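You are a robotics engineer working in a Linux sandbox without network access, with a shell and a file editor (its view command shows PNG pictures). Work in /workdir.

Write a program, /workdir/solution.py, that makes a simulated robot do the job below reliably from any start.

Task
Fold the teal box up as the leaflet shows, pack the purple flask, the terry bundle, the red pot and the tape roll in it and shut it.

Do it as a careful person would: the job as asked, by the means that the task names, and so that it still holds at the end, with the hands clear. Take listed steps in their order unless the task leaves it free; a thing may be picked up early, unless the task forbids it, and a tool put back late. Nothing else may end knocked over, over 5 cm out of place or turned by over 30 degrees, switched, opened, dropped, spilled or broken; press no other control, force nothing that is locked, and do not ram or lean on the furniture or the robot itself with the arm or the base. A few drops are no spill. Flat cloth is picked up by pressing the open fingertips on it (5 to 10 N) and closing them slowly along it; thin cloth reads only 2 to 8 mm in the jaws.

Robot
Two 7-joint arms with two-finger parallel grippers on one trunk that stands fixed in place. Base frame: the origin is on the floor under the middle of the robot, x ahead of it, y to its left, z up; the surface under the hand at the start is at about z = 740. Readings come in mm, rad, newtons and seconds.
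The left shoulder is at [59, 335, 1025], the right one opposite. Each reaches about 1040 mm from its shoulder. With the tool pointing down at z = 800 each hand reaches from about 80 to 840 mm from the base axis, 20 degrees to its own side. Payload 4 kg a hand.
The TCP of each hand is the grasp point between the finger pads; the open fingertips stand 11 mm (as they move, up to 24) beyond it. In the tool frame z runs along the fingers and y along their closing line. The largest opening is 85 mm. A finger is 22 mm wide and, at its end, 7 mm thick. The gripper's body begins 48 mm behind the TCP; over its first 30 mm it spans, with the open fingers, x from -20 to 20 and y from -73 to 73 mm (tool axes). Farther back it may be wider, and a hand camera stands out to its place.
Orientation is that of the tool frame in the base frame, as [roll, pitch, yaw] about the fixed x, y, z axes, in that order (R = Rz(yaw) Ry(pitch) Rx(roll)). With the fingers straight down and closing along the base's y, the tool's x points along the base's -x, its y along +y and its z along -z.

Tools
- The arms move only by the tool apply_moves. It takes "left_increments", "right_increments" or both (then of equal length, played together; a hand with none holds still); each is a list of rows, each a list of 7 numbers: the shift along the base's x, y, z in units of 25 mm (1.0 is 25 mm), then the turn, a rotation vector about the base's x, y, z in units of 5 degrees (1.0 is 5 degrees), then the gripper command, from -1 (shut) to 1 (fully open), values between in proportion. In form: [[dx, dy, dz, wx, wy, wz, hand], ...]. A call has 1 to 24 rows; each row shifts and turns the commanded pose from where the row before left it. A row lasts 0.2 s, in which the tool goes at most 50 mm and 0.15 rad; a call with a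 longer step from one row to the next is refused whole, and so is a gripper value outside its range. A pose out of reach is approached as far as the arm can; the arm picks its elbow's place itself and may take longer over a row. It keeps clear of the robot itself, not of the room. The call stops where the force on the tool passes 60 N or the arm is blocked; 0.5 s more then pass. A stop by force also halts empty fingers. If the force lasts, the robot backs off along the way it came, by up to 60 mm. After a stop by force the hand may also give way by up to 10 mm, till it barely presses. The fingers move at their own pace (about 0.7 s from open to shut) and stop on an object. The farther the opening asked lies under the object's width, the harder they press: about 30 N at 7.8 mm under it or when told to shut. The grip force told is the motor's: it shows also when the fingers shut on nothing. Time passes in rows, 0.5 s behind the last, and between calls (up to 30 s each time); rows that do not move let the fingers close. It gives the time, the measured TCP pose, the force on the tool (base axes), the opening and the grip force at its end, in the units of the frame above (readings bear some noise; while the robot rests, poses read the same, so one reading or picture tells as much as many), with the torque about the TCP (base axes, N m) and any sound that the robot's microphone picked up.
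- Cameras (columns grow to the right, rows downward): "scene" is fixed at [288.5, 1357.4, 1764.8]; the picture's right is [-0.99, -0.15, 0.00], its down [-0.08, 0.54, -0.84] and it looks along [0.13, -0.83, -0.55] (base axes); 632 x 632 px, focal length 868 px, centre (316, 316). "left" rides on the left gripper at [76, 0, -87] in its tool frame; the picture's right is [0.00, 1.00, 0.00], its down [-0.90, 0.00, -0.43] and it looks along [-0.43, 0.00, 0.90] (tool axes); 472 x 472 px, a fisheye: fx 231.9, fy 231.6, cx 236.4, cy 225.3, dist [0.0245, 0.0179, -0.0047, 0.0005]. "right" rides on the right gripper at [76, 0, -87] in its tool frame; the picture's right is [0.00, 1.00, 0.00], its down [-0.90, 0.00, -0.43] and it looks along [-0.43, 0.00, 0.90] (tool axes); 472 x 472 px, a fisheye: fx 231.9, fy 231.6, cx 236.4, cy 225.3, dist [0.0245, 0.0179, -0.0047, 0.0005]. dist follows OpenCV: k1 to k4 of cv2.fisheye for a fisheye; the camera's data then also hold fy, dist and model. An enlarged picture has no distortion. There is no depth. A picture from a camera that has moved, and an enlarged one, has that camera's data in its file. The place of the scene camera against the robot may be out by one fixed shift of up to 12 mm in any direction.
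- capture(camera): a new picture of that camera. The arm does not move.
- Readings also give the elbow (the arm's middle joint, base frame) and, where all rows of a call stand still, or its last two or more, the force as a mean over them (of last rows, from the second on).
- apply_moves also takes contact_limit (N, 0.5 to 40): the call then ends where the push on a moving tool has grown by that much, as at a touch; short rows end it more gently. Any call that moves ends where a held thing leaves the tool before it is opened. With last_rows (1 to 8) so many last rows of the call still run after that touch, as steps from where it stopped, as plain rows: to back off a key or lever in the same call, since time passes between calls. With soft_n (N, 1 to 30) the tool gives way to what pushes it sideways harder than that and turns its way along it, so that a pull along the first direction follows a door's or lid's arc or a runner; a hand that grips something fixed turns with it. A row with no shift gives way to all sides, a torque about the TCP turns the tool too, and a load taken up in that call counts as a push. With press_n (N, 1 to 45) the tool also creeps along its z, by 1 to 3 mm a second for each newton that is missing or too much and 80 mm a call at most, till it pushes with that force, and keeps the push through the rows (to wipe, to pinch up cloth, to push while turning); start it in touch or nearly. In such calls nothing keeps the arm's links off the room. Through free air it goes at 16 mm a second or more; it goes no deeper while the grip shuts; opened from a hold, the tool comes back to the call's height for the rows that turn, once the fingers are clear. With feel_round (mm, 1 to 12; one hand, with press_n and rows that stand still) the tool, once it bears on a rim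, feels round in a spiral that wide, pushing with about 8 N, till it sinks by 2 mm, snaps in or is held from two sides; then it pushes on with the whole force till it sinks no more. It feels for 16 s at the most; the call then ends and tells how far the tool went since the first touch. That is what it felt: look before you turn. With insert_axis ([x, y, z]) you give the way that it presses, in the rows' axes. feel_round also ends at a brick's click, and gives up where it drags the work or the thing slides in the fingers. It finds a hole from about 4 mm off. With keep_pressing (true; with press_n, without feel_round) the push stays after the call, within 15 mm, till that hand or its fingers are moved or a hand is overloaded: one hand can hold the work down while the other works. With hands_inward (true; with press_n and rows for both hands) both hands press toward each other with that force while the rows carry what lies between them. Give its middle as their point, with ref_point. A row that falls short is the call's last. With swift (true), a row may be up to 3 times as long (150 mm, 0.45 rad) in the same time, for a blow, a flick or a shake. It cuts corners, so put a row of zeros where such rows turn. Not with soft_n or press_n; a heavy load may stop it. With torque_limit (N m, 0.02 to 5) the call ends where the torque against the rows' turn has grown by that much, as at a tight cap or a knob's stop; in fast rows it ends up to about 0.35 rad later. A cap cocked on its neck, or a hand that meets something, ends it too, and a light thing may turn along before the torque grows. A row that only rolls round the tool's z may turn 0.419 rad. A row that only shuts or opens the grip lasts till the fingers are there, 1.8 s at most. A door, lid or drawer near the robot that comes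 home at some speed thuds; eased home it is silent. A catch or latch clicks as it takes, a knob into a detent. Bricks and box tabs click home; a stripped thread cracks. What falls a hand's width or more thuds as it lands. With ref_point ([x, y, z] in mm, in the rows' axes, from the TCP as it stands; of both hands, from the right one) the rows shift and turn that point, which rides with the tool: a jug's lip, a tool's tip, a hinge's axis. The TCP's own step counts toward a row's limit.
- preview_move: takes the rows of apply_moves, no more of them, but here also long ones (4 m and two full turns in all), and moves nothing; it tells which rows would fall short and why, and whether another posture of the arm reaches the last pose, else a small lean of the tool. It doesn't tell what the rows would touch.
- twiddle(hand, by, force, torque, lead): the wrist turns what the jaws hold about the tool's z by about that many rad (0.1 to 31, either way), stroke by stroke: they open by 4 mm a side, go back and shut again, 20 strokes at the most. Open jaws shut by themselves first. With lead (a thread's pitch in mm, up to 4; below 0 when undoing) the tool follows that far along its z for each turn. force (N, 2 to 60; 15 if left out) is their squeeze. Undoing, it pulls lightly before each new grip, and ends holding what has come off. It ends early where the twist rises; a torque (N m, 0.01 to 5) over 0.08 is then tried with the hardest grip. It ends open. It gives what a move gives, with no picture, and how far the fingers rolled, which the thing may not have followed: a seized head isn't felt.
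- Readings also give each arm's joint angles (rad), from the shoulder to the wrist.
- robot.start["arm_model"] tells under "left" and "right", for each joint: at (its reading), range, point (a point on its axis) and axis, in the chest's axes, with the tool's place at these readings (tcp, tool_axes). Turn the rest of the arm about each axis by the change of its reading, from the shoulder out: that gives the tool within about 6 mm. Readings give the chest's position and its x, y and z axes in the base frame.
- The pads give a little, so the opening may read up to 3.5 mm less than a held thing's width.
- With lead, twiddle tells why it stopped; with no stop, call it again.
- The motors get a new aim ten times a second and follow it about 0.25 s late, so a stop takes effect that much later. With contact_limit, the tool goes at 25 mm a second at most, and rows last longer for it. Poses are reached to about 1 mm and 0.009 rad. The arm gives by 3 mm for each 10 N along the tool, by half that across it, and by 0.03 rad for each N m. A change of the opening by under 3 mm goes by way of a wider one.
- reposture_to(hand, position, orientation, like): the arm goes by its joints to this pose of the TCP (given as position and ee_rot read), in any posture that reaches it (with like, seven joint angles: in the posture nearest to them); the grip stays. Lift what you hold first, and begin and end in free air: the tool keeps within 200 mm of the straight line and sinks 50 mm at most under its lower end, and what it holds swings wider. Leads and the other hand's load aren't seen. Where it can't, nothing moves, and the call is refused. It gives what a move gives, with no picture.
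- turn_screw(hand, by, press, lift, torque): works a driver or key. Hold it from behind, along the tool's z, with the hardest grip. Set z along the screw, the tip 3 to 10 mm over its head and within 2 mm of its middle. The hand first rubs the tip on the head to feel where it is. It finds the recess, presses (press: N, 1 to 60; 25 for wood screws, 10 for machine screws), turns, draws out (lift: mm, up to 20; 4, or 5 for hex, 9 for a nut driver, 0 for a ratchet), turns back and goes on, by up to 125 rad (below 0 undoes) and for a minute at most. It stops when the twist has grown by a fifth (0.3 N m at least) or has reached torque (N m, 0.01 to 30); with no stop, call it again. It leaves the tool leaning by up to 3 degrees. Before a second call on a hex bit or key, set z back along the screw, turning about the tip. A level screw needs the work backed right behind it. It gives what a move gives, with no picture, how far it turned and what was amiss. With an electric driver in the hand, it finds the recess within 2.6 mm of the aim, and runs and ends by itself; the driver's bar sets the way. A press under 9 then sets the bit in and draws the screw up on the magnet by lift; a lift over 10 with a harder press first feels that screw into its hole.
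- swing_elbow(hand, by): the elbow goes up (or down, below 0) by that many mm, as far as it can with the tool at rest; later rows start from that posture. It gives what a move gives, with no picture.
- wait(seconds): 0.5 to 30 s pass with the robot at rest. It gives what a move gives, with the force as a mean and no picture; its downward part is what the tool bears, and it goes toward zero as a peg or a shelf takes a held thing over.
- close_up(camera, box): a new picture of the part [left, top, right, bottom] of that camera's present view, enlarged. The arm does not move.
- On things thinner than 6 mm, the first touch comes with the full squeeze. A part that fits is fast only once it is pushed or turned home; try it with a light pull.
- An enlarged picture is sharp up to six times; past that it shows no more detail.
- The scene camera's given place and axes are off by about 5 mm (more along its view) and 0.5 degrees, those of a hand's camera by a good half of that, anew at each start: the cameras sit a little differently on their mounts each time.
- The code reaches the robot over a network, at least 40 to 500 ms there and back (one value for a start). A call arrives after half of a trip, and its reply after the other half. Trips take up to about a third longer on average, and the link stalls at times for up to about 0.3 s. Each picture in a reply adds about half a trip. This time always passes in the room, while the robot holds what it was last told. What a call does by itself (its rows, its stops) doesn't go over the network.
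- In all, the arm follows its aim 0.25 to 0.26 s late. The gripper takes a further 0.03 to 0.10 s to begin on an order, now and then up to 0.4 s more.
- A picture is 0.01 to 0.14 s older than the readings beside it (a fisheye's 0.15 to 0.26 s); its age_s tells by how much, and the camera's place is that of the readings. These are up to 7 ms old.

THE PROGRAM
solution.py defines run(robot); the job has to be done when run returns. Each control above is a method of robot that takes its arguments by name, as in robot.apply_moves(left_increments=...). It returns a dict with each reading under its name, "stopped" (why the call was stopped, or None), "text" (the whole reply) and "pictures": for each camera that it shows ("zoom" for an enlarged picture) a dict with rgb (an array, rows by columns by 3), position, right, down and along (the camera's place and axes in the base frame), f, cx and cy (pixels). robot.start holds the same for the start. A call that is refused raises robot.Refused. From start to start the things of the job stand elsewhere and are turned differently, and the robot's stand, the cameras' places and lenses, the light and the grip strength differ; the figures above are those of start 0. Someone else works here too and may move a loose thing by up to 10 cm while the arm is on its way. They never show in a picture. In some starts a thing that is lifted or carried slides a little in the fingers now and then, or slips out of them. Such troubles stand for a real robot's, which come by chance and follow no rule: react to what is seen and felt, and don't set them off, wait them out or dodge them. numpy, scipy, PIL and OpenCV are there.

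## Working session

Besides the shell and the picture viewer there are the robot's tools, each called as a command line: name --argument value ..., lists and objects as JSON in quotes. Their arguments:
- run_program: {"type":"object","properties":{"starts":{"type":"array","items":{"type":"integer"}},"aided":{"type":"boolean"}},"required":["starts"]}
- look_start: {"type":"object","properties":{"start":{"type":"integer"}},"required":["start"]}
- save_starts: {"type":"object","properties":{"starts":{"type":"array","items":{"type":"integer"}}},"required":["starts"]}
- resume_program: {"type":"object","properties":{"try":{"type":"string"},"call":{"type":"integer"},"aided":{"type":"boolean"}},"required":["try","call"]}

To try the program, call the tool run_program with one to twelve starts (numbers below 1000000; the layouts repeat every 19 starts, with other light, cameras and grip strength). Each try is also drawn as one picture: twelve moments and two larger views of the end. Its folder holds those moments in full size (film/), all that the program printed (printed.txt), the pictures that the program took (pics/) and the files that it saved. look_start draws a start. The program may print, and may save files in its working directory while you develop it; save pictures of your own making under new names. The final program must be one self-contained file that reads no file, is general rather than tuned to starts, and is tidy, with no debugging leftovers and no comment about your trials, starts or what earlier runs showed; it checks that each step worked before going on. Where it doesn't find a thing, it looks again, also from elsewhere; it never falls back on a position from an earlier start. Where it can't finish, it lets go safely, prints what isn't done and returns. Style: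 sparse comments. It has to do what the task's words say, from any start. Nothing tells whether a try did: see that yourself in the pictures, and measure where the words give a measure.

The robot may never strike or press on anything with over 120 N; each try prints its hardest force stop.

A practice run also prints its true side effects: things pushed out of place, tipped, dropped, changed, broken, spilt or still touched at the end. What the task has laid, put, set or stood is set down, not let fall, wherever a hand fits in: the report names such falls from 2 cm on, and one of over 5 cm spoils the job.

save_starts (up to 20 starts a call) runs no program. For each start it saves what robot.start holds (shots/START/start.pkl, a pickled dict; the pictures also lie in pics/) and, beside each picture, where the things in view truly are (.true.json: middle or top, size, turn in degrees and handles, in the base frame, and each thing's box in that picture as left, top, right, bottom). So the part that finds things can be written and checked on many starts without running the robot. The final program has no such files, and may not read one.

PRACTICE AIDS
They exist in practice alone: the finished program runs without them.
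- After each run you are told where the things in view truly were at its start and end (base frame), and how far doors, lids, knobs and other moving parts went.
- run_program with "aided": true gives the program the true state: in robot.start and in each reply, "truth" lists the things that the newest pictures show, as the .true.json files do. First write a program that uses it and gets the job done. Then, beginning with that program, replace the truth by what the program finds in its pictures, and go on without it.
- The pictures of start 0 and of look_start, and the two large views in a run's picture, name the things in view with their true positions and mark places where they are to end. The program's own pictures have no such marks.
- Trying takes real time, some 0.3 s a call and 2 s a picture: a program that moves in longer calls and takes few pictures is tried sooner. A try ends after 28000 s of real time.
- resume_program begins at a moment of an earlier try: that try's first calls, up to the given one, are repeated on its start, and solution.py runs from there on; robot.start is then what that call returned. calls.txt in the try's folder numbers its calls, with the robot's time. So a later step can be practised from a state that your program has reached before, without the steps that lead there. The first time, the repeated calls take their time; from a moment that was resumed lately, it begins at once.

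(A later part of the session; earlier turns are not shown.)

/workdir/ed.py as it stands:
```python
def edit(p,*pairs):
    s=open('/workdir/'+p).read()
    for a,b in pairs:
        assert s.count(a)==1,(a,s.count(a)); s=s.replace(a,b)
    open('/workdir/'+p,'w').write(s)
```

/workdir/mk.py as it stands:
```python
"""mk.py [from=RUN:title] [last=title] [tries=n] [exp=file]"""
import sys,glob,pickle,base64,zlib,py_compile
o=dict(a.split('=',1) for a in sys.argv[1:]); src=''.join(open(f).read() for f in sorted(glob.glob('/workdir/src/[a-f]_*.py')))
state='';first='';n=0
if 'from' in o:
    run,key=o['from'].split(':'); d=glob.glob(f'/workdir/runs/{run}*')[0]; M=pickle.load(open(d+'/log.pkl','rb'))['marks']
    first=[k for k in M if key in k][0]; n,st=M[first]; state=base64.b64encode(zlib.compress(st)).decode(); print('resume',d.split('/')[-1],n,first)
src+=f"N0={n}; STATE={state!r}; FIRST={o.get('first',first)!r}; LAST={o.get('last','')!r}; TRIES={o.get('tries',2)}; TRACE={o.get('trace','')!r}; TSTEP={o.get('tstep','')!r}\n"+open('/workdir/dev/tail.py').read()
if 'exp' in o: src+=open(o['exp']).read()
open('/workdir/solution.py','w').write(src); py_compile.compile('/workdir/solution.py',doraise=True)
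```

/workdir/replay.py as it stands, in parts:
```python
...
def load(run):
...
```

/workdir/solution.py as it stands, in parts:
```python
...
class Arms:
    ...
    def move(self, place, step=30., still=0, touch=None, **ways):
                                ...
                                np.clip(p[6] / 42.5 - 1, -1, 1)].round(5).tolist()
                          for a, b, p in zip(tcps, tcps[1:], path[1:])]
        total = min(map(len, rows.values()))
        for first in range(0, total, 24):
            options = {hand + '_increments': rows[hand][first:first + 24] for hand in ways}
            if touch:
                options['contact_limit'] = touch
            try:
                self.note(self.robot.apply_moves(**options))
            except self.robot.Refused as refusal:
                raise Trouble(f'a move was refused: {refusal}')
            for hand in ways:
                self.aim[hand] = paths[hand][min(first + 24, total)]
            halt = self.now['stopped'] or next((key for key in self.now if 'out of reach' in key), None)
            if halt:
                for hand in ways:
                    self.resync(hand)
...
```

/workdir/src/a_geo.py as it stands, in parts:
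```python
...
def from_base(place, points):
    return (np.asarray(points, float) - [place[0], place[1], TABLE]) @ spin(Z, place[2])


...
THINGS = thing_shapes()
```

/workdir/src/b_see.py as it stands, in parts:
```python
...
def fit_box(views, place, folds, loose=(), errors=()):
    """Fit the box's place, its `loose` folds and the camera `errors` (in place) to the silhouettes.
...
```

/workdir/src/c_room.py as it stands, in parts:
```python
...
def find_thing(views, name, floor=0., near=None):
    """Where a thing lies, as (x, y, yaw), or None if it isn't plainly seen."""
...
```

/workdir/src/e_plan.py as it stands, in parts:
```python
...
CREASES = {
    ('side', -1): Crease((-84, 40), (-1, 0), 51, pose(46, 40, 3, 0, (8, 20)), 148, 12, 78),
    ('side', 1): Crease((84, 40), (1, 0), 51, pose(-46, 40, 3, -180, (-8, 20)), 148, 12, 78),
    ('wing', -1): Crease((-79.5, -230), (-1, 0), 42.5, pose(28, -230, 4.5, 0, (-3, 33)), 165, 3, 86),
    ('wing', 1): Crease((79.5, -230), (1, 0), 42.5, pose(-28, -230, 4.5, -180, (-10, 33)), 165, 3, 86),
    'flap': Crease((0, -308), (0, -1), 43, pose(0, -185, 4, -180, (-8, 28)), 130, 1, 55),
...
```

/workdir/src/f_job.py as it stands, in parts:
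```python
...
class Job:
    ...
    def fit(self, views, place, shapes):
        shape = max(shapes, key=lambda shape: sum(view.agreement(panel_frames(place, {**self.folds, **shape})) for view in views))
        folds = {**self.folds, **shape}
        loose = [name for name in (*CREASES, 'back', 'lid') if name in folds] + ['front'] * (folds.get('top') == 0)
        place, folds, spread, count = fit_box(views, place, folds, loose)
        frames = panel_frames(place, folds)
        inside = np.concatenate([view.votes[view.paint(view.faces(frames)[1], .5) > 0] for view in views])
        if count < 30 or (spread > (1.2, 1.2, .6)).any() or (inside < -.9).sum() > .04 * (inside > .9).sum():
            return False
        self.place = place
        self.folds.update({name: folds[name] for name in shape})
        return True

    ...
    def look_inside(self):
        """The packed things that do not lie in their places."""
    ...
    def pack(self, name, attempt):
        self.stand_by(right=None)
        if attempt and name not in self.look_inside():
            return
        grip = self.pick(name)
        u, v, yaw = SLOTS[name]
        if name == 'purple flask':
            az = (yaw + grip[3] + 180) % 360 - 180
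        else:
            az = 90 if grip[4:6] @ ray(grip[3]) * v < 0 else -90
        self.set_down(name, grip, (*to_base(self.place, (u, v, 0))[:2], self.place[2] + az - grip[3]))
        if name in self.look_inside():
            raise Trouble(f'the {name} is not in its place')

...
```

View /workdir/pics/m.png

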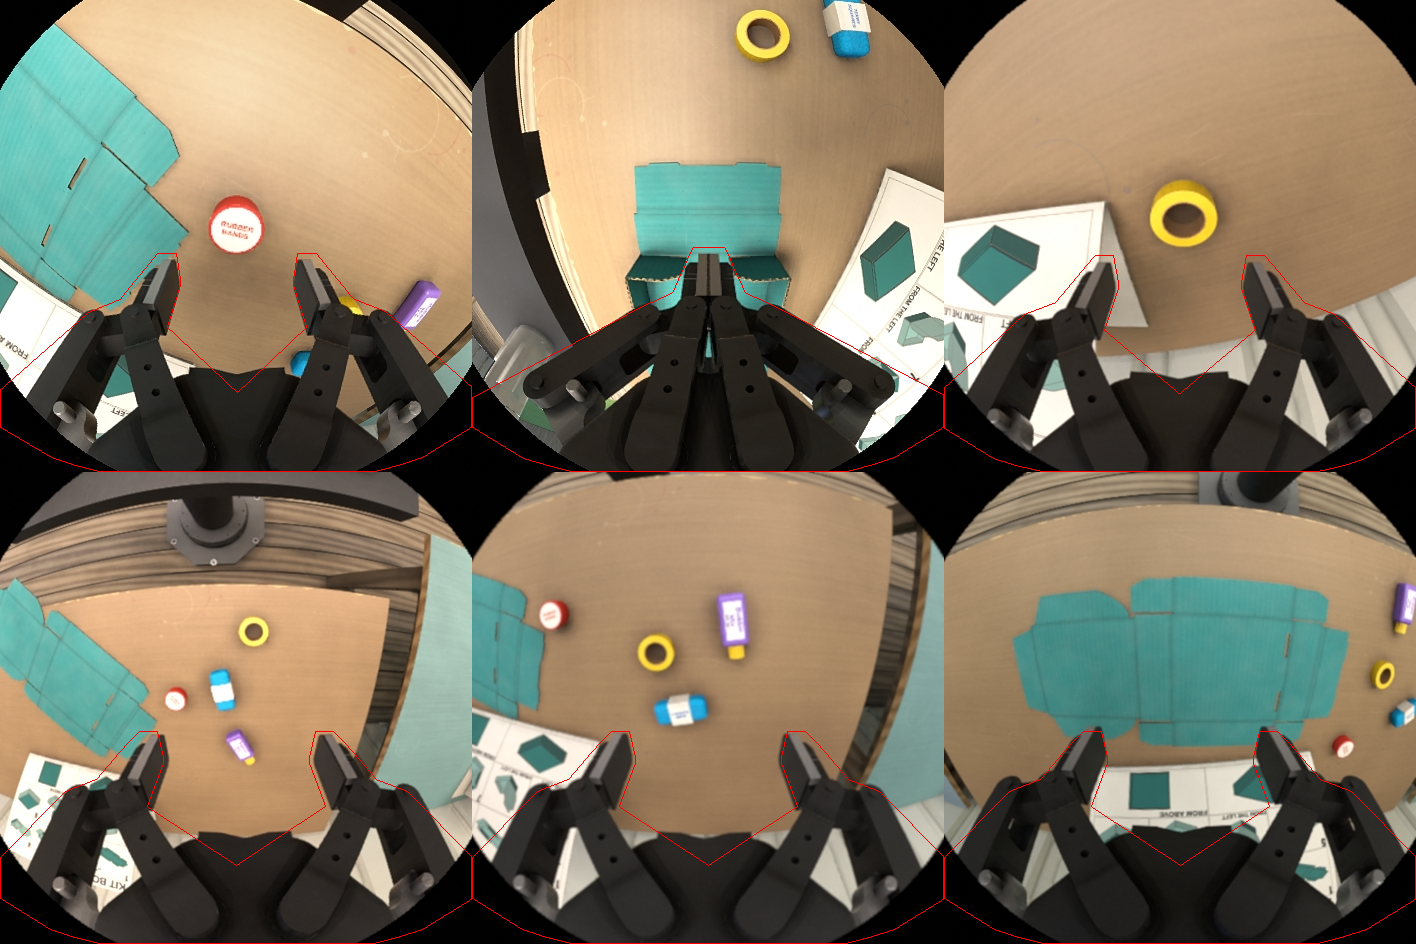

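```bash
cd /workdir; cat > t11.py <<'E'
from replay import *
from t7 import true_place
for run in sys.argv[1:]:
    caps=load(run); groups=[]
    for l in caps:
        if 'state' not in l: continue
        if groups and groups[-1][-1]['n']==l['n']-1: groups[-1].append(l)
        else: groups.append([l])
    worst={}
    for g in groups:
        V=[l['view']() for l in g]; st=g[0]['state']; T={}
        for l in g: T.update(l['truth'])
        o=''
        if len(g)==1 and st['place'] is not None and 'teal box' in T and g[0]['w']<50 and 'pack' not in st['step']:
            pl,fo,sp,c=fit_box(V,st['place'],st['folds'],[n for n in (*CREASES,'back','lid') if n in st['folds']])
            if c<45 or (sp>(1,1,.5)).any(): o+=f' weak n{c} {sp.round(1)}'
        if len(g)>1 or 'pack' in st['step']:
          for n in THINGS:
            p=find_thing(V,n); t=T.get(n)
            if p is None: continue
            if t is None: o+=f' GHOST {n[:3]} {p.round()}'; continue
            e=np.hypot(*(from_base((*t['centre'][:2],t['yaw']),[p[0],p[1],740])[:2]+(8*(n[0]=='p'),0)))
            if e>9: o+=f' {n[:3]} err {e:.0f}'
        if o: print(run,g[0]['n'],st['step'],[l['cam'][0] for l in g],o)
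E
time python3 t11.py 039_start25 039_start19 038_start5 037_start8
```

```text
039_start25 133 fold the front ears ['r']  weak n42 [0.3 0.2 0.1]
039_start25 142 fold the front ears ['r']  weak n42 [0.3 0.2 0.1]
039_start25 162 fold the front wall ['r']  weak n9 [2.5 1.8 1.4]
039_start25 172 fold the front wall ['r']  weak n6 [3.  2.2 1.7]
039_start25 182 fold the front wall ['r']  weak n9 [2.4 1.8 1.4]
039_start19 124 fold the front wall ['l']  weak n41 [0.8 0.3 0.3]
039_start19 133 fold the front wall ['l']  weak n14 [1.8 1.2 2.1]
039_start19 218 fold the flap ['r']  weak n64 [2.  0.3 0.4]
038_start5 144 fold the front wall ['l']  weak n7 [2.6 1.6 1.4]
038_start5 235 fold the flap ['r']  weak n66 [2.  0.4 0.4]
037_start8 238 fold the flap ['r']  weak n66 [2.1 0.3 0.4]
037_start8 286 pack the purple flask ['l']  pur err 24
037_start8 307 pack the terry bundle ['l']  ter err 19
037_start8 326 pack the red pot ['l']  red err 50
037_start8 351 pack the tape roll ['l']  tap err 27
real	0m26.027s
user	0m25.536s
sys	0m0.712s
```

```bash
cd /workdir; cat > t12.py <<'E'
from replay import *
ims=[]
for l in load('037_start8'):
    if l['n'] in (286,326,351):
        v=l['view'](); print(l['n'],l['w'],{k[:3]:(t['centre'],find_thing([v],k)) for k,t in l['truth'].items() if k in THINGS}); ims.append(v.picture['rgb'][...,::-1])
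cv2.imwrite('pics/m.png',np.hstack(ims))
E
python3 t12.py
```

```text
286 36.1 {'pur': ([461.0, -76.0, 822.0], array([459. , -60.5,  58. ])), 'ter': ([660.0, 188.0, 754.0], None), 'red': ([733.0, 27.0, 752.0], array([732.,  26.,  24.])), 'tap': ([578.0, 72.0, 749.0], None)}
326 42.6 {'pur': ([465.0, -76.0, 756.0], array([466. , -83.5,  90. ])), 'ter': ([533.0, -127.0, 757.0], array([ 536., -128.,   91.])), 'red': ([460.0, -148.0, 820.0], array([ 459. , -197.5,   -8. ])), 'tap': ([578.0, 72.0, 749.0], None)}
351 49.9 {'pur': ([464.0, -76.0, 756.0], array([460.5, -83. ,  90. ])), 'ter': ([531.0, -127.0, 757.0], array([ 530. , -127.5,   90. ])), 'red': ([459.0, -146.0, 755.0], array([ 454.5, -146. ,   -8. ])), 'tap': ([535.0, -55.0, 821.0], array([533., -28.,   0.]))}
```

View /workdir/pics/m.png

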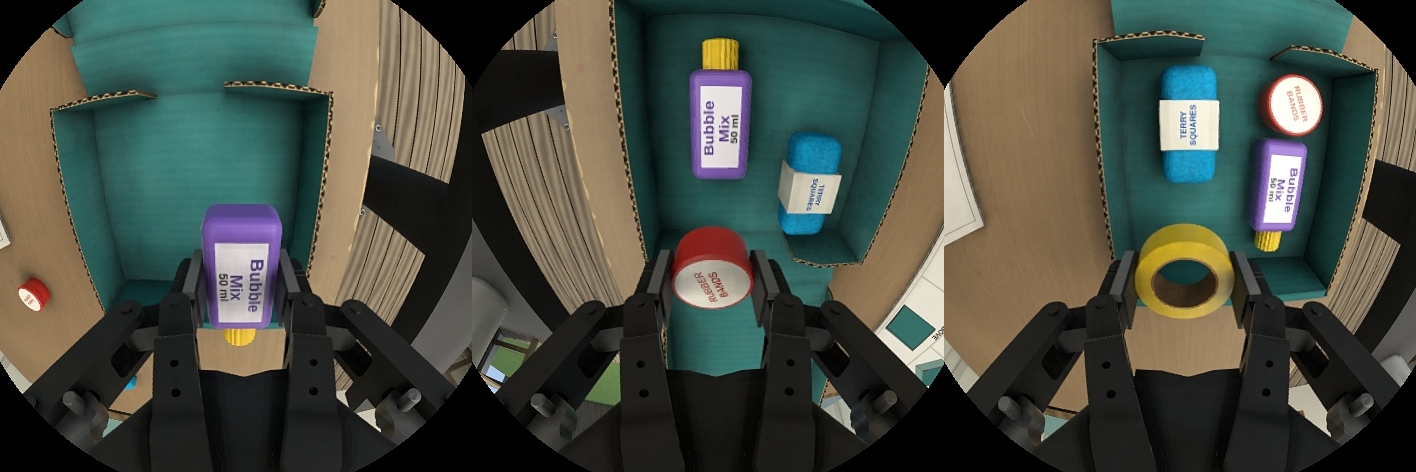

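```bash
cd /workdir; python3 - <<'E'
from ed import edit
edit('src/f_job.py',("(spread > (1.2, 1.2, .6))","(spread > (2.5, 1.2, .6))"),
('''        if attempt and name not in self.look_inside():
            return
''',''))
import pickle,numpy as np,os,glob
P=pickle.load(open('runs/039_start19/log.pkl','rb')); L=P['log']; t=0; rows=[]
for l in L:
    if 't' in l['r']: rows.append((l['n'],l['call'],l['r']['t']-t)); t=l['r']['t']
print({c:round(sum(r[2] for r in rows if r[1]==c)) for c in ('wait','apply_moves')})
print([(r[0],round(r[2],1)) for r in rows if r[0]<58])
fs=sorted(glob.glob('runs/039_start19/pics/*.png')); print(len(fs),[round(os.path.getmtime(f)-os.path.getmtime(fs[0])) for f in fs[::8]])
print(os.path.getmtime('runs/039_start25/film.png')-os.path.getmtime('runs/039_start19/film.png'),os.path.getmtime('runs/039_start19/film.png')-os.path.getmtime('runs/039_start19/solution.py'))
E
head -20 runs/039_start19/calls.txt | cut -c1-150; ls -l --time-style=full-iso runs/039_start19 runs/039_start25 | cut -c30-
```

```text
{'wait': 81, 'apply_moves': 653}
[(1, 1.4), (2, 1.2), (5, 6.2), (6, 0.8), (7, 1.2), (10, 7.2), (11, 1.9), (12, 3.2), (13, 1.7), (14, 2.4), (15, 1.2), (17, 1.9), (18, 0.8), (19, 2.7), (20, 2.8), (21, 2.1), (22, 1.4), (23, 5.5), (24, 1.6), (25, 12.7), (26, 3.2), (27, 1.2), (28, 1.5), (29, 2.2), (30, 1.7), (31, 1.1), (34, 6.5), (35, 3.3), (36, 3.3), (37, 1.6), (38, 2.5), (39, 1.1), (41, 2.0), (42, 0.8), (43, 2.9), (44, 2.8), (45, 2.1), (46, 1.4), (47, 5.5), (48, 1.6), (49, 12.7), (50, 3.0), (51, 1.3), (52, 1.4), (53, 2.2), (54, 1.7), (55, 1.2)]
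55 [0, 0, 0, 0, 0, 0, 0]
0.0 -1797923374.3678396
1 1.4 s apply_moves
2 2.6 s wait
3 2.7 s capture
4 2.9 s capture
5 8.8 s apply_moves
6 9.6 s apply_moves
7 10.8 s wait
8 10.9 s capture
9 11.1 s capture
10 18.0 s apply_moves
11 19.9 s apply_moves
12 23.1 s apply_moves
13 24.8 s apply_moves
14 27.2 s apply_moves
15 28.4 s wait
16 28.5 s capture
17 30.3 s apply_moves
18 31.1 s apply_moves
19 33.8 s apply_moves
20 36.6 s apply_moves


814 1970-01-01 00:00:00.000000000 +0000 calls.txt
096 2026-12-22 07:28:26.478010627 +0000 film
973 1970-01-01 00:00:00.000000000 +0000 film.png
669 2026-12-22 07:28:04.734009832 +0000 log.pkl
096 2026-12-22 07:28:04.515844286 +0000 pics
449 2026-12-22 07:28:04.734009832 +0000 printed.txt
035 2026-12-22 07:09:34.367839596 +0000 solution.py



903 1970-01-01 00:00:00.000000000 +0000 calls.txt
096 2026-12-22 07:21:21.321995088 +0000 film
956 1970-01-01 00:00:00.000000000 +0000 film.png
264 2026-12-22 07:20:53.814072658 +0000 log.pkl
096 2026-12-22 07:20:45.557422000 +0000 pics
813 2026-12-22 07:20:53.814072658 +0000 printed.txt
035 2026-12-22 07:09:34.154923479 +0000 solution.py
```

```bash
cd /workdir; python3 mk.py tries=3
```

```text
(no output)
```

run_program --starts '[25,20,22,32,28]' --aided true

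```text
start 25: the program ran to its end; ended at 473 s after 189 calls; force stops 0; side effects: none; picture: runs/041_start25/film.png
truly, at the start (base frame, mm): teal box middle [456.0, -262.0, 741.0], turned 156.0 degrees; purple flask middle [466.0, 246.0, 753.0], turned 8.0 degrees; teal box inside top [455.0, -264.0, 743.0], turned 156.0 degrees; terry bundle middle [593.0, 171.0, 754.0], turned -80.0 degrees; red pot middle [435.0, -18.0, 752.0], turned 98.0 degrees; tape roll middle [503.0, 140.0, 749.0], turned -55.0 degrees; teal box left side middle [556.0, -307.0, 741.0], turned to 0.0 degrees (shut 90.0, open 0.0); teal box front wall middle [502.0, -157.0, 741.0], turned to -0.0 degrees (shut 90.0, open 0.0); teal box wall top middle [514.0, -131.0, 741.0], turned to -0.0 degrees (shut 90.0, open 0.0); teal box right side middle [355.0, -218.0, 741.0], turned to 0.0 degrees (shut 90.0, open 0.0); teal box back wall middle [409.0, -367.0, 741.0], turned to -0.0 degrees (shut 90.0, open 0.0); teal box left front ear middle [602.0, -202.0, 741.0], turned to -0.0 degrees (shut 90.0, open 0.0); leaflet middle [724.0, -211.0, 873.0], turned -101.0 degrees; teal box inner wall middle [525.0, -105.0, 741.0], turned to 0.0 degrees (shut 90.0, open 0.0); teal box left back ear middle [509.0, -411.0, 741.0], turned to 0.0 degrees (shut 90.0, open 0.0); teal box right front ear middle [402.0, -113.0, 741.0], turned to -0.0 degrees (shut 90.0, open 0.0)
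truly, at the end (base frame, mm): teal box middle [441.0, -189.0, 741.0], turned 178.0 degrees; purple flask middle [466.0, 246.0, 753.0], turned 8.0 degrees; teal box inside top [441.0, -190.0, 743.0], turned 178.0 degrees; terry bundle middle [593.0, 171.0, 754.0], turned -80.0 degrees; tape roll middle [503.0, 140.0, 749.0], turned -55.0 degrees; teal box inner wall middle [445.0, -70.0, 812.0], turned to 13.7 degrees (shut 90.0, open 0.0); teal box wall top middle [445.0, -66.0, 784.0], turned to 35.8 degrees (shut 90.0, open 0.0); teal box front wall middle [445.0, -83.0, 761.0], turned to 49.6 degrees (shut 90.0, open 0.0); teal box left side middle [527.0, -191.0, 767.0], turned to 85.9 degrees (shut 90.0, open 0.0); teal box right side middle [355.0, -186.0, 767.0], turned to 85.8 degrees (shut 90.0, open 0.0); teal box right front ear middle [387.0, -100.0, 769.0], turned to 88.2 degrees (shut 90.0, open 0.0); teal box left front ear middle [501.0, -104.0, 769.0], turned to 88.8 degrees (shut 90.0, open 0.0); teal box left back ear middle [496.0, -276.0, 769.0], turned to 89.5 degrees (shut 90.0, open 0.0); teal box right back ear middle [381.0, -273.0, 769.0], turned to 88.8 degrees (shut 90.0, open 0.0); teal box back wall middle [438.0, -303.0, 742.0], turned to 0.0 degrees (shut 90.0, open 0.0); teal box lid middle [434.0, -413.0, 742.0], turned to -0.0 degrees (shut 90.0, open 0.0)
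truly, parts that move: teal box left side turns from 90 (shut) to 0 (open) degrees: 0 at the start, 0 to 145.4 on the way, 85.9 at the end; teal box front wall turns from 90 (shut) to 0 (open) degrees: -0 at the start, -0 to 90 on the way, 49.6 at the end; teal box wall top turns from 90 (shut) to 0 (open) degrees: -0 at the start, -0 to 65.9 on the way, 35.8 at the end; teal box right side turns from 90 (shut) to 0 (open) degrees: 0 at the start, 0 to 145.2 on the way, 85.8 at the end; teal box back wall turns from 90 (shut) to 0 (open) degrees: -0 at the start, -0 to 0.2 on the way, 0 at the end; teal box left front ear turns from 90 (shut) to 0 (open) degrees: -0 at the start, -25.6 to 165.8 on the way, 88.8 at the end; teal box inner wall turns from 90 (shut) to 0 (open) degrees: 0 at the start, -1.6 to 29.6 on the way, 13.7 at the end; teal box left back ear turns from 90 (shut) to 0 (open) degrees: 0 at the start, -25.5 to 166.6 on the way, 89.5 at the end
look round @0   @8 [456.0 -261.9 -24.0] edge 250.0 leaf [631 -194] -11.0 214 things 4 [0.8 -1.6 -4.1 0.0 -0.1 0.1] [-1.6 -1.1 2.3 0.1 -0.3 -0.2]
near side @8   aside red pot
   drag [-28 84 28] got [-15 77 22] at [441 -185 -2]
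   @55 est s-=87 e--=-11 e-+=-11 s-=86
far side @55   @79 est s+=86 e+-=-12 e++=-12 s+=87
back ears @79   @92 e--=89 s-=84
   @102 e+-=90 s+=84
front ears @102   @118 e-+=88
   @128 e++=89
front wall @128   @136 est front=1
   hold 37 grip 10 [1 11 4] [-0 -0 -0] [-1 0 0]
   @146 est front=4 front=3
   hold 37 grip 12 [0 10 1] [-1 2 1] [-1 3 1]
   @156 est front=16 front=13 top=3
  TROUBLE the box is not in plain view @ 167 fold_front [978, 915, 697]
  TROUBLE the box is not in plain view @ 177 fold_front [975, 915, 697]
  TROUBLE the box is not in plain view @ 187 fold_front [975, 915, 697]
end 189 472.7

start 20: the program ran to its end; ended at 762 s after 377 calls; force stops 0; side effects: none; picture: runs/041_start20/film.png
truly, at the start (base frame, mm): teal box middle [490.0, -245.0, 741.0], turned 166.0 degrees; purple flask middle [408.0, 144.0, 753.0], turned 73.0 degrees; teal box inside top [490.0, -246.0, 743.0], turned 166.0 degrees; terry bundle middle [545.0, 170.0, 754.0], turned 85.0 degrees; red pot middle [750.0, 55.0, 752.0], turned -137.0 degrees; tape roll middle [549.0, 10.0, 749.0], turned 143.0 degrees; teal box front wall middle [519.0, -133.0, 741.0], turned to -0.0 degrees (shut 90.0, open 0.0); teal box left side middle [597.0, -272.0, 741.0], turned to 0.0 degrees (shut 90.0, open 0.0); teal box right side middle [384.0, -217.0, 741.0], turned to 0.0 degrees (shut 90.0, open 0.0); teal box wall top middle [526.0, -105.0, 741.0], turned to -0.0 degrees (shut 90.0, open 0.0); teal box back wall middle [462.0, -356.0, 741.0], turned to -0.0 degrees (shut 90.0, open 0.0); teal box left front ear middle [625.0, -160.0, 741.0], turned to -0.0 degrees (shut 90.0, open 0.0); teal box right front ear middle [413.0, -106.0, 741.0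], turned to -0.0 degrees (shut 90.0, open 0.0); teal box inner wall middle [533.0, -78.0, 741.0], turned to 0.0 degrees (shut 90.0, open 0.0); teal box left back ear middle [568.0, -383.0, 741.0], turned to 0.0 degrees (shut 90.0, open 0.0); teal box right back ear middle [356.0, -328.0, 741.0], turned to 0.0 degrees (shut 90.0, open 0.0)
truly, at the end (base frame, mm): teal box inside top [421.0, -58.0, 743.0], turned -171.0 degrees; teal box wall top middle [408.0, 28.0, 793.0], turned to 84.0 degrees (shut 90.0, open 0.0); teal box front wall middle [408.0, 32.0, 767.0], turned to 89.5 degrees (shut 90.0, open 0.0); teal box inner wall middle [409.0, 25.0, 768.0], turned to 95.1 degrees (shut 90.0, open 0.0); teal box lid flap middle [409.0, 21.0, 768.0], turned to 87.6 degrees (shut 90.0, open 0.0); teal box lid middle [422.0, -63.0, 791.0], turned to 92.3 degrees (shut 90.0, open 0.0); teal box right lid wing middle [345.0, -71.0, 771.0], turned to 95.9 degrees (shut 90.0, open 0.0); teal box right side middle [338.0, -69.0, 767.0], turned to 89.4 degrees (shut 90.0, open 0.0); teal box left side middle [504.0, -44.0, 767.0], turned to 89.4 degrees (shut 90.0, open 0.0); teal box back wall middle [434.0, -145.0, 767.0], turned to 88.7 degrees (shut 90.0, open 0.0); leaflet middle [801.0, -256.0, 873.0], turned -103.0 degrees
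truly, parts that move: teal box front wall turns from 90 (shut) to 0 (open) degrees: -0 at the start, -0 to 90.7 on the way, 89.5 at the end; teal box left side turns from 90 (shut) to 0 (open) degrees: 0 at the start, 0 to 143.7 on the way, 89.4 at the end; teal box right side turns from 90 (shut) to 0 (open) degrees: 0 at the start, 0 to 146.5 on the way, 89.4 at the end; teal box wall top turns from 90 (shut) to 0 (open) degrees: -0 at the start, -0.8 to 97.6 on the way, 84 at the end; teal box back wall turns from 90 (shut) to 0 (open) degrees: -0 at the start, -0.7 to 90.5 on the way, 88.7 at the end; teal box left front ear turns from 90 (shut) to 0 (open) degrees: -0 at the start, -20.9 to 164.2 on the way, 89.6 at the end; teal box right front ear turns from 90 (shut) to 0 (open) degrees: -0 at the start, -27.9 to 166.1 on the way, 89.6 at the end; teal box inner wall turns from 90 (shut) to 0 (open) degrees: 0 at the start, -1.2 to 109.6 on the way, 95.1 at the end
look round @0   @9 [490.4 -244.6 -14.4] edge 298.0 leaf [707 -239] -13.0 211 things 4 [3.7 -1.1 -1.6 0.2 -0.1 0.1] [2.1 -1.0 -3.6 0.0 -0.2 0.0]
near side @9   aside tape roll
   drag [-20 16 26] got [-22 16 21] at [469 -228 6]
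   @55 est s-=88 e--=-13 e-+=-13 s-=87
far side @55   @79 est s+=85 e+-=-9 e++=-9 s+=86
back ears @79   @93 e--=91 s-=85
   @103 e+-=87 s+=83
front ears @103   @119 e-+=89
   @122 ERR[-0.4 1.6 0.0] tilt0
   @129 e++=89 ERR[0.6 1.5 0.1] tilt0
front wall @129   @137 est front=1 ERR[0.4 1.5 0.3] tilt0
   hold 36 grip 10 [-0 7 6] [1 1 0] [-0 1 -0]
   @147 est front=3 front=2 ERR[0.0 1.7 0.2] tilt0
   hold 37 grip 12 [0 10 6] [1 4 2] [2 4 2]
   @157 est front=13 front=10 top=4
   @166 est front=48 front=48 inner=15 s+=85 top=34
   heard click, click call 179
   @188 est front=90 front=89 inner=91 top=88
near wing @188   @199 s+=89 s-=89
   drag [-47 169 1] got [-48 170 2] at [421 -58 8]
   @223 est w-=98 w-=96
far wing @223   @247 est w+=94 w+=96
flap @247   @270 est flap=74 flap=74
raise the back wall @270   @276 inner=94 ERR[0.5 2.5 -0.4] tilt0
   @288 est back=31 flap=48 top=85
pack the purple flask @288   in purpl[-36 25 16] astray 3
pack the terry bundle @304   in purpl[-36 25 16] terry[33 -40 17] astray 2
pack the red pot @320   in purpl[-36 25 16] terry[34 -40 17] red p[-25 -56 15] astray 1
pack the tape roll @337   in purpl[-36 25 16] terry[34 -40 17] red p[-25 -56 15] tape [27 40 12] astray 0
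shut the lid @354   @359 est back=32 est lid=0 ERR[0.2 -1.7 0.0] tilt0
   @377 est back=89 est lid=89 lid=92 flap=88
end 377 761.9

start 22: the program ran to its end; ended at 432 s after 172 calls; force stops 0; side effects: none; picture: runs/041_start22/film.png
truly, at the start (base frame, mm): teal box middle [550.0, -269.0, 741.0], turned 138.0 degrees; purple flask middle [682.0, 113.0, 753.0], turned 28.0 degrees; teal box inside top [549.0, -270.0, 743.0], turned 138.0 degrees; terry bundle middle [544.0, 75.0, 754.0], turned 12.0 degrees; red pot middle [562.0, -18.0, 752.0], turned 38.0 degrees; tape roll middle [432.0, 130.0, 749.0], turned -147.0 degrees; teal box right side middle [468.0, -196.0, 741.0], turned to 0.0 degrees (shut 90.0, open 0.0); teal box right back ear middle [392.0, -280.0, 741.0], turned to 0.0 degrees (shut 90.0, open 0.0); teal box back wall middle [473.0, -354.0, 741.0], turned to -0.0 degrees (shut 90.0, open 0.0); teal box right front ear middle [545.0, -110.0, 741.0], turned to -0.0 degrees (shut 90.0, open 0.0); teal box front wall middle [627.0, -184.0, 741.0], turned to -0.0 degrees (shut 90.0, open 0.0); teal box left side middle [631.0, -343.0, 741.0], turned to -0.0 degrees (shut 90.0, open 0.0); teal box left back ear middle [554.0, -427.0, 741.0], turned to 0.0 degrees (shut 90.0, open 0.0); teal box right lid wing middle [323.0, -371.0, 741.0], turned to 0.0 degrees (shut 90.0, open 0.0); teal box lid middle [399.0, -436.0, 741.0], turned to -0.0 degrees (shut 90.0, open 0.0); teal box wall top middle [646.0, -162.0, 741.0], turned to -0.0 degrees (shut 90.0, open 0.0)
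truly, at the end (base frame, mm): teal box middle [473.0, -226.0, 741.0], turned -177.0 degrees; purple flask middle [682.0, 113.0, 753.0], turned 28.0 degrees; teal box inside top [473.0, -228.0, 743.0], turned -177.0 degrees; terry bundle middle [544.0, 75.0, 754.0], turned 12.0 degrees; red pot middle [452.0, 270.0, 752.0], turned 38.0 degrees; tape roll middle [432.0, 130.0, 749.0], turned -147.0 degrees; teal box inner wall middle [468.0, -122.0, 808.0], turned to 21.8 degrees (shut 90.0, open 0.0); teal box left side middle [559.0, -222.0, 767.0], turned to 85.4 degrees (shut 90.0, open 0.0); teal box left back ear middle [535.0, -310.0, 769.0], turned to 87.5 degrees (shut 90.0, open 0.0); teal box right side middle [388.0, -230.0, 767.0], turned to 85.9 degrees (shut 90.0, open 0.0); teal box right back ear middle [420.0, -315.0, 769.0], turned to 88.4 degrees (shut 90.0, open 0.0); teal box left front ear middle [526.0, -137.0, 769.0], turned to 88.6 degrees (shut 90.0, open 0.0); teal box right front ear middle [413.0, -142.0, 769.0], turned to 88.2 degrees (shut 90.0, open 0.0); teal box wall top middle [468.0, -106.0, 785.0], turned to 53.8 degrees (shut 90.0, open 0.0); teal box front wall middle [468.0, -121.0, 761.0], turned to 51.0 degrees (shut 90.0, open 0.0); teal box back wall middle [479.0, -341.0, 742.0], turned to 0.0 degrees (shut 90.0, open 0.0)
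truly, parts that move: teal box right side turns from 90 (shut) to 0 (open) degrees: 0 at the start, 0 to 143.4 on the way, 85.9 at the end; teal box right back ear turns from 90 (shut) to 0 (open) degrees: 0 at the start, -20.2 to 165.5 on the way, 88.4 at the end; teal box back wall turns from 90 (shut) to 0 (open) degrees: -0 at the start, -0 to 0.2 on the way, 0 at the end; teal box right front ear turns from 90 (shut) to 0 (open) degrees: -0 at the start, -20.2 to 164.5 on the way, 88.2 at the end; teal box front wall turns from 90 (shut) to 0 (open) degrees: -0 at the start, -0.1 to 90.7 on the way, 51 at the end; teal box left side turns from 90 (shut) to 0 (open) degrees: -0 at the start, -0 to 142.7 on the way, 85.4 at the end; teal box left back ear turns from 90 (shut) to 0 (open) degrees: 0 at the start, -18.3 to 164.4 on the way, 87.5 at the end; teal box right lid wing turns from 90 (shut) to 0 (open) degrees: 0 at the start, 0 to 0.4 on the way, 0.3 at the end
look round @0   @8 [550.5 -268.6 -42.2] edge 349.0 leaf [783 -343] -6.0 213 things 4 [1.9 1.7 -4.4 0.1 -0.1 -0.2] [1.5 0.1 -0.6 -0.0 -0.3 -0.1]
near side @8   aside red pot
   drag [-81 40 50] got [-80 42 45] at [470 -227 3]
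   @55 est s-=86 e--=-8 e-+=-8 s-=85
far side @55   @79 est s+=85 e+-=-7 e++=-7 s+=85
back ears @79   @93 e--=89 s-=84
   @103 e+-=88 s+=82
front ears @103   @119 e-+=88
   @129 e++=90
front wall @129   @137 est front=1
   hold 37 grip 10 [-2 9 2] [-0 4 1] [1 4 2]
   @147 est front=13 front=10 top=5
   @156 est front=48 front=50 inner=16 s+=85 top=34 ERR[0.7 -2.1 0.4] tilt0
  TROUBLE stopped in row 8 (left hand): the held thing left the tool; the commanded pose is now the measured one @ 159 fold_front [981, 945, 1268]
  TROUBLE the holding fingers do not press on the card @ 165 fold_front [974, 741]
  TROUBLE the holding fingers do not press on the card @ 170 fold_front [974, 741]
end 172 431.5

start 32: the program ran to its end; ended at 464 s after 190 calls; force stops 0; side effects: none; picture: runs/041_start32/film.png
truly, at the start (base frame, mm): teal box middle [376.0, -163.0, 741.0], turned 166.0 degrees; purple flask middle [336.0, 170.0, 753.0], turned 112.0 degrees; teal box inside top [375.0, -164.0, 743.0], turned 166.0 degrees; terry bundle middle [458.0, 256.0, 754.0], turned -126.0 degrees; red pot middle [485.0, 157.0, 752.0], turned -33.0 degrees; tape roll middle [638.0, 148.0, 749.0], turned 150.0 degrees; teal box left front ear middle [510.0, -78.0, 741.0], turned to -0.0 degrees (shut 90.0, open 0.0); leaflet middle [733.0, -165.0, 873.0], turned -94.0 degrees; teal box left side middle [482.0, -189.0, 741.0], turned to 0.0 degrees (shut 90.0, open 0.0); teal box front wall middle [404.0, -51.0, 741.0], turned to -0.0 degrees (shut 90.0, open 0.0); teal box wall top middle [411.0, -23.0, 741.0], turned to -0.0 degrees (shut 90.0, open 0.0); teal box inner wall middle [418.0, 4.0, 741.0], turned to -0.0 degrees (shut 90.0, open 0.0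); teal box left back ear middle [454.0, -300.0, 741.0], turned to 0.0 degrees (shut 90.0, open 0.0); teal box back wall middle [348.0, -274.0, 741.0], turned to -0.0 degrees (shut 90.0, open 0.0); teal box right front ear middle [298.0, -24.0, 741.0], turned to -0.0 degrees (shut 90.0, open 0.0); teal box right side middle [269.0, -136.0, 741.0], turned to 0.0 degrees (shut 90.0, open 0.0)
truly, at the end (base frame, mm): teal box middle [469.0, -16.0, 741.0], turned -153.0 degrees; purple flask middle [336.0, 170.0, 753.0], turned 112.0 degrees; teal box inside top [470.0, -18.0, 743.0], turned -153.0 degrees; terry bundle middle [458.0, 256.0, 754.0], turned -126.0 degrees; red pot middle [485.0, 157.0, 752.0], turned -33.0 degrees; tape roll middle [638.0, 148.0, 749.0], turned 150.0 degrees; teal box inner wall middle [424.0, 70.0, 798.0], turned to 51.2 degrees (shut 90.0, open 0.0); teal box wall top middle [413.0, 91.0, 784.0], turned to 54.1 degrees (shut 90.0, open 0.0); teal box right back ear middle [458.0, -119.0, 768.0], turned to 89.6 degrees (shut 90.0, open 0.0); teal box left front ear middle [478.0, 87.0, 768.0], turned to 87.7 degrees (shut 90.0, open 0.0); teal box front wall middle [420.0, 77.0, 761.0], turned to 50.7 degrees (shut 90.0, open 0.0); teal box right lid wing middle [485.0, -263.0, 761.0], turned to 0.1 degrees (shut 90.0, open 0.0); teal box right front ear middle [379.0, 35.0, 769.0], turned to 87.6 degrees (shut 90.0, open 0.0); teal box left side middle [544.0, 23.0, 767.0], turned to 87.6 degrees (shut 90.0, open 0.0); teal box back wall middle [522.0, -118.0, 746.0], turned to 9.2 degrees (shut 90.0, open 0.0); teal box lid middle [572.0, -214.0, 760.0], turned to -2.0 degrees (shut 90.0, open 0.0)
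truly, parts that move: teal box left front ear turns from 90 (shut) to 0 (open) degrees: -0 at the start, -27.9 to 164 on the way, 87.7 at the end; teal box left side turns from 90 (shut) to 0 (open) degrees: 0 at the start, 0 to 146.5 on the way, 87.6 at the end; teal box front wall turns from 90 (shut) to 0 (open) degrees: -0 at the start, -0 to 90.6 on the way, 50.7 at the end; teal box wall top turns from 90 (shut) to 0 (open) degrees: -0 at the start, -0.9 to 97.9 on the way, 54.1 at the end; teal box inner wall turns from 90 (shut) to 0 (open) degrees: -0 at the start, -1.5 to 89.2 on the way, 51.2 at the end; teal box left back ear turns from 90 (shut) to 0 (open) degrees: 0 at the start, -27.9 to 164.3 on the way, 87.2 at the end; teal box back wall turns from 90 (shut) to 0 (open) degrees: -0 at the start, -0 to 33.8 on the way, 9.2 at the end; teal box right front ear turns from 90 (shut) to 0 (open) degrees: -0 at the start, -25.8 to 163.9 on the way, 87.6 at the end
look round @0   @9 [375.6 -162.3 -14.1] edge 199.0 leaf [639 -159] -3.5 210 things 4 [5.7 -0.5 -2.3 0.1 0.1 0.1] [-1.6 2.8 2.4 -0.1 0.1 -0.0]
near side @9   @33 est s-=87 e--=-12 e-+=-12 s-=87
far side @33   @57 est s+=86 e+-=-13 e++=-13 s+=87
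back ears @57   drag [83 -17 10] got [67 -18 5] at [443 -179 -9]
   drag [15 1 5] got [10 1 3] at [452 -178 -6]
   @88 e--=90 s-=83
   @98 e+-=88 s+=85
front ears @98   @107 ERR[-0.1 1.6 -0.1] tilt0
   @114 e-+=88
   @124 e++=88
front wall @124   @132 est front=1 ERR[0.1 1.5 -0.1] tilt0
   hold 34 grip 10 [0 8 1] [0 0 0] [1 1 0]
   @142 est front=1
   hold 34 grip 12 [-1 12 5] [1 -0 0] [-1 0 -0]
   @152 est front=2 ERR[0.5 1.4 0.0] tilt0
   hold 34 grip 8 [-0 8 4] [0 4 2] [1 4 2]
   @162 est front=14 front=12 top=2 ERR[0.7 1.5 -0.1] tilt0
   @171 est front=48 front=48 inner=10 s+=87 s-=87 top=41
  TROUBLE stopped in row 3 (left hand): the held thing left the tool; the commanded pose is now the measured one @ 175 fold_front [984, 950, 1268]
  TROUBLE the holding fingers do not press on the card @ 181 fold_front [974, 741]
  TROUBLE the holding fingers do not press on the card @ 187 fold_front [974, 741]
end 190 464.1

start 28: the program ran to its end; ended at 427 s after 179 calls; force stops 0; side effects: none; picture: runs/041_start28/film.png
truly, at the start (base frame, mm): teal box middle [606.0, -106.0, 741.0], turned 144.0 degrees; purple flask middle [569.0, 243.0, 753.0], turned 97.0 degrees; teal box inside top [605.0, -108.0, 743.0], turned 144.0 degrees; terry bundle middle [420.0, 151.0, 754.0], turned 73.0 degrees; red pot middle [545.0, 142.0, 752.0], turned 88.0 degrees; tape roll middle [720.0, 208.0, 749.0], turned 140.0 degrees; teal box back wall middle [538.0, -199.0, 741.0], turned to -0.0 degrees (shut 90.0, open 0.0); teal box right back ear middle [450.0, -134.0, 741.0], turned to 0.0 degrees (shut 90.0, open 0.0); teal box lid middle [474.0, -287.0, 741.0], turned to 0.0 degrees (shut 90.0, open 0.0); teal box right lid wing middle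 [391.0, -231.0, 741.0], turned to 0.0 degrees (shut 90.0, open 0.0); teal box left back ear middle [627.0, -263.0, 741.0], turned to 0.0 degrees (shut 90.0, open 0.0); teal box right side middle [517.0, -41.0, 741.0], turned to 0.0 degrees (shut 90.0, open 0.0); teal box left lid wing middle [552.0, -349.0, 741.0], turned to 0.0 degrees (shut 90.0, open 0.0); teal box left side middle [694.0, -171.0, 741.0], turned to 0.0 degrees (shut 90.0, open 0.0); teal box lid flap middle [412.0, -372.0, 741.0], turned to 0.0 degrees (shut 90.0, open 0.0); teal box right front ear middle [586.0, 51.0, 741.0], turned to -0.0 degrees (shut 90.0, open 0.0)
truly, at the end (base frame, mm): teal box middle [453.0, -99.0, 741.0], turned -178.0 degrees; purple flask middle [569.0, 243.0, 753.0], turned 97.0 degrees; teal box inside top [453.0, -100.0, 743.0], turned -178.0 degrees; terry bundle middle [420.0, 151.0, 754.0], turned 73.0 degrees; red pot middle [545.0, 142.0, 752.0], turned 88.0 degrees; tape roll middle [720.0, 208.0, 749.0], turned 140.0 degrees; teal box inner wall middle [450.0, 3.0, 806.0], turned to 28.2 degrees (shut 90.0, open 0.0); teal box left back ear middle [513.0, -183.0, 769.0], turned to 89.9 degrees (shut 90.0, open 0.0); teal box wall top middle [449.0, 22.0, 785.0], turned to 54.3 degrees (shut 90.0, open 0.0); teal box right back ear middle [399.0, -188.0, 769.0], turned to 86.9 degrees (shut 90.0, open 0.0); teal box left side middle [539.0, -96.0, 767.0], turned to 86.0 degrees (shut 90.0, open 0.0); teal box right side middle [367.0, -102.0, 767.0], turned to 86.1 degrees (shut 90.0, open 0.0); teal box front wall middle [450.0, 7.0, 761.0], turned to 50.9 degrees (shut 90.0, open 0.0); teal box back wall middle [457.0, -213.0, 742.0], turned to 0.0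 degrees (shut 90.0, open 0.0); teal box left front ear middle [507.0, -10.0, 769.0], turned to 88.1 degrees (shut 90.0, open 0.0); teal box right front ear middle [394.0, -14.0, 769.0], turned to 87.8 degrees (shut 90.0, open 0.0)
truly, parts that move: teal box back wall turns from 90 (shut) to 0 (open) degrees: -0 at the start, -0 to 3.1 on the way, 0 at the end; teal box right back ear turns from 90 (shut) to 0 (open) degrees: 0 at the start, -21.2 to 163.8 on the way, 86.9 at the end; teal box lid turns from 90 (shut) to 0 (open) degrees: 0 at the start, -0.2 to 0 on the way, -0 at the end; teal box right lid wing turns from 90 (shut) to 0 (open) degrees: 0 at the start, 0 to 0.3 on the way, 0.2 at the end; teal box left back ear turns from 90 (shut) to 0 (open) degrees: 0 at the start, -21 to 166.3 on the way, 89.9 at the end; teal box right side turns from 90 (shut) to 0 (open) degrees: 0 at the start, 0 to 143.7 on the way, 86.1 at the end; teal box left lid wing turns from 90 (shut) to 0 (open) degrees: 0 at the start, 0 to 0.4 on the way, 0.4 at the end; teal box left side turns from 90 (shut) to 0 (open) degrees: 0 at the start, 0 to 143.7 on the way, 86 at the end
look round @0  TROUBLE the blank, the table's edge or the leaflet is not in plain view @ 9 survey [720]
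   @18 [606.0 -106.8 -36.3] edge 349.0 leaf [824 -177] -4.0 351 things 4 [1.6 3.4 0.3 0.1 0.1 0.0] [3.3 -0.1 1.1 -0.1 0.0 0.0]
near side @18   drag [-148 -37 36] got [-146 -28 35] at [460 -134 -2]
   @52 est s-=86 e--=-9 e-+=-9 s-=86
far side @52   @76 est s+=85 e+-=-9 e++=-9 s+=86
back ears @76   @82 ERR[2.6 0.3 -0.3] tilt0
   @89 e--=88
   @99 e+-=91
front ears @99   @115 e-+=88
   @125 e++=89 s+=84
front wall @125   @133 est front=1
   hold 37 grip 10 [0 9 8] [0 -0 0] [-0 -1 -0]
   @143 est front=4 front=4 ERR[0.3 1.5 -0.0] tilt0
   hold 37 grip 12 [1 9 6] [0 3 1] [1 4 2]
   @153 est front=14 front=12
   @162 est front=48 front=48 inner=14 s+=86 top=36
  TROUBLE stopped in row 3 (left hand): the held thing left the tool; the commanded pose is now the measured one @ 166 fold_front [984, 950, 1268]
  TROUBLE the holding fingers do not press on the card @ 172 fold_front [974, 741]
  TROUBLE the holding fingers do not press on the card @ 177 fold_front [974, 741]
end 179 426.6
```

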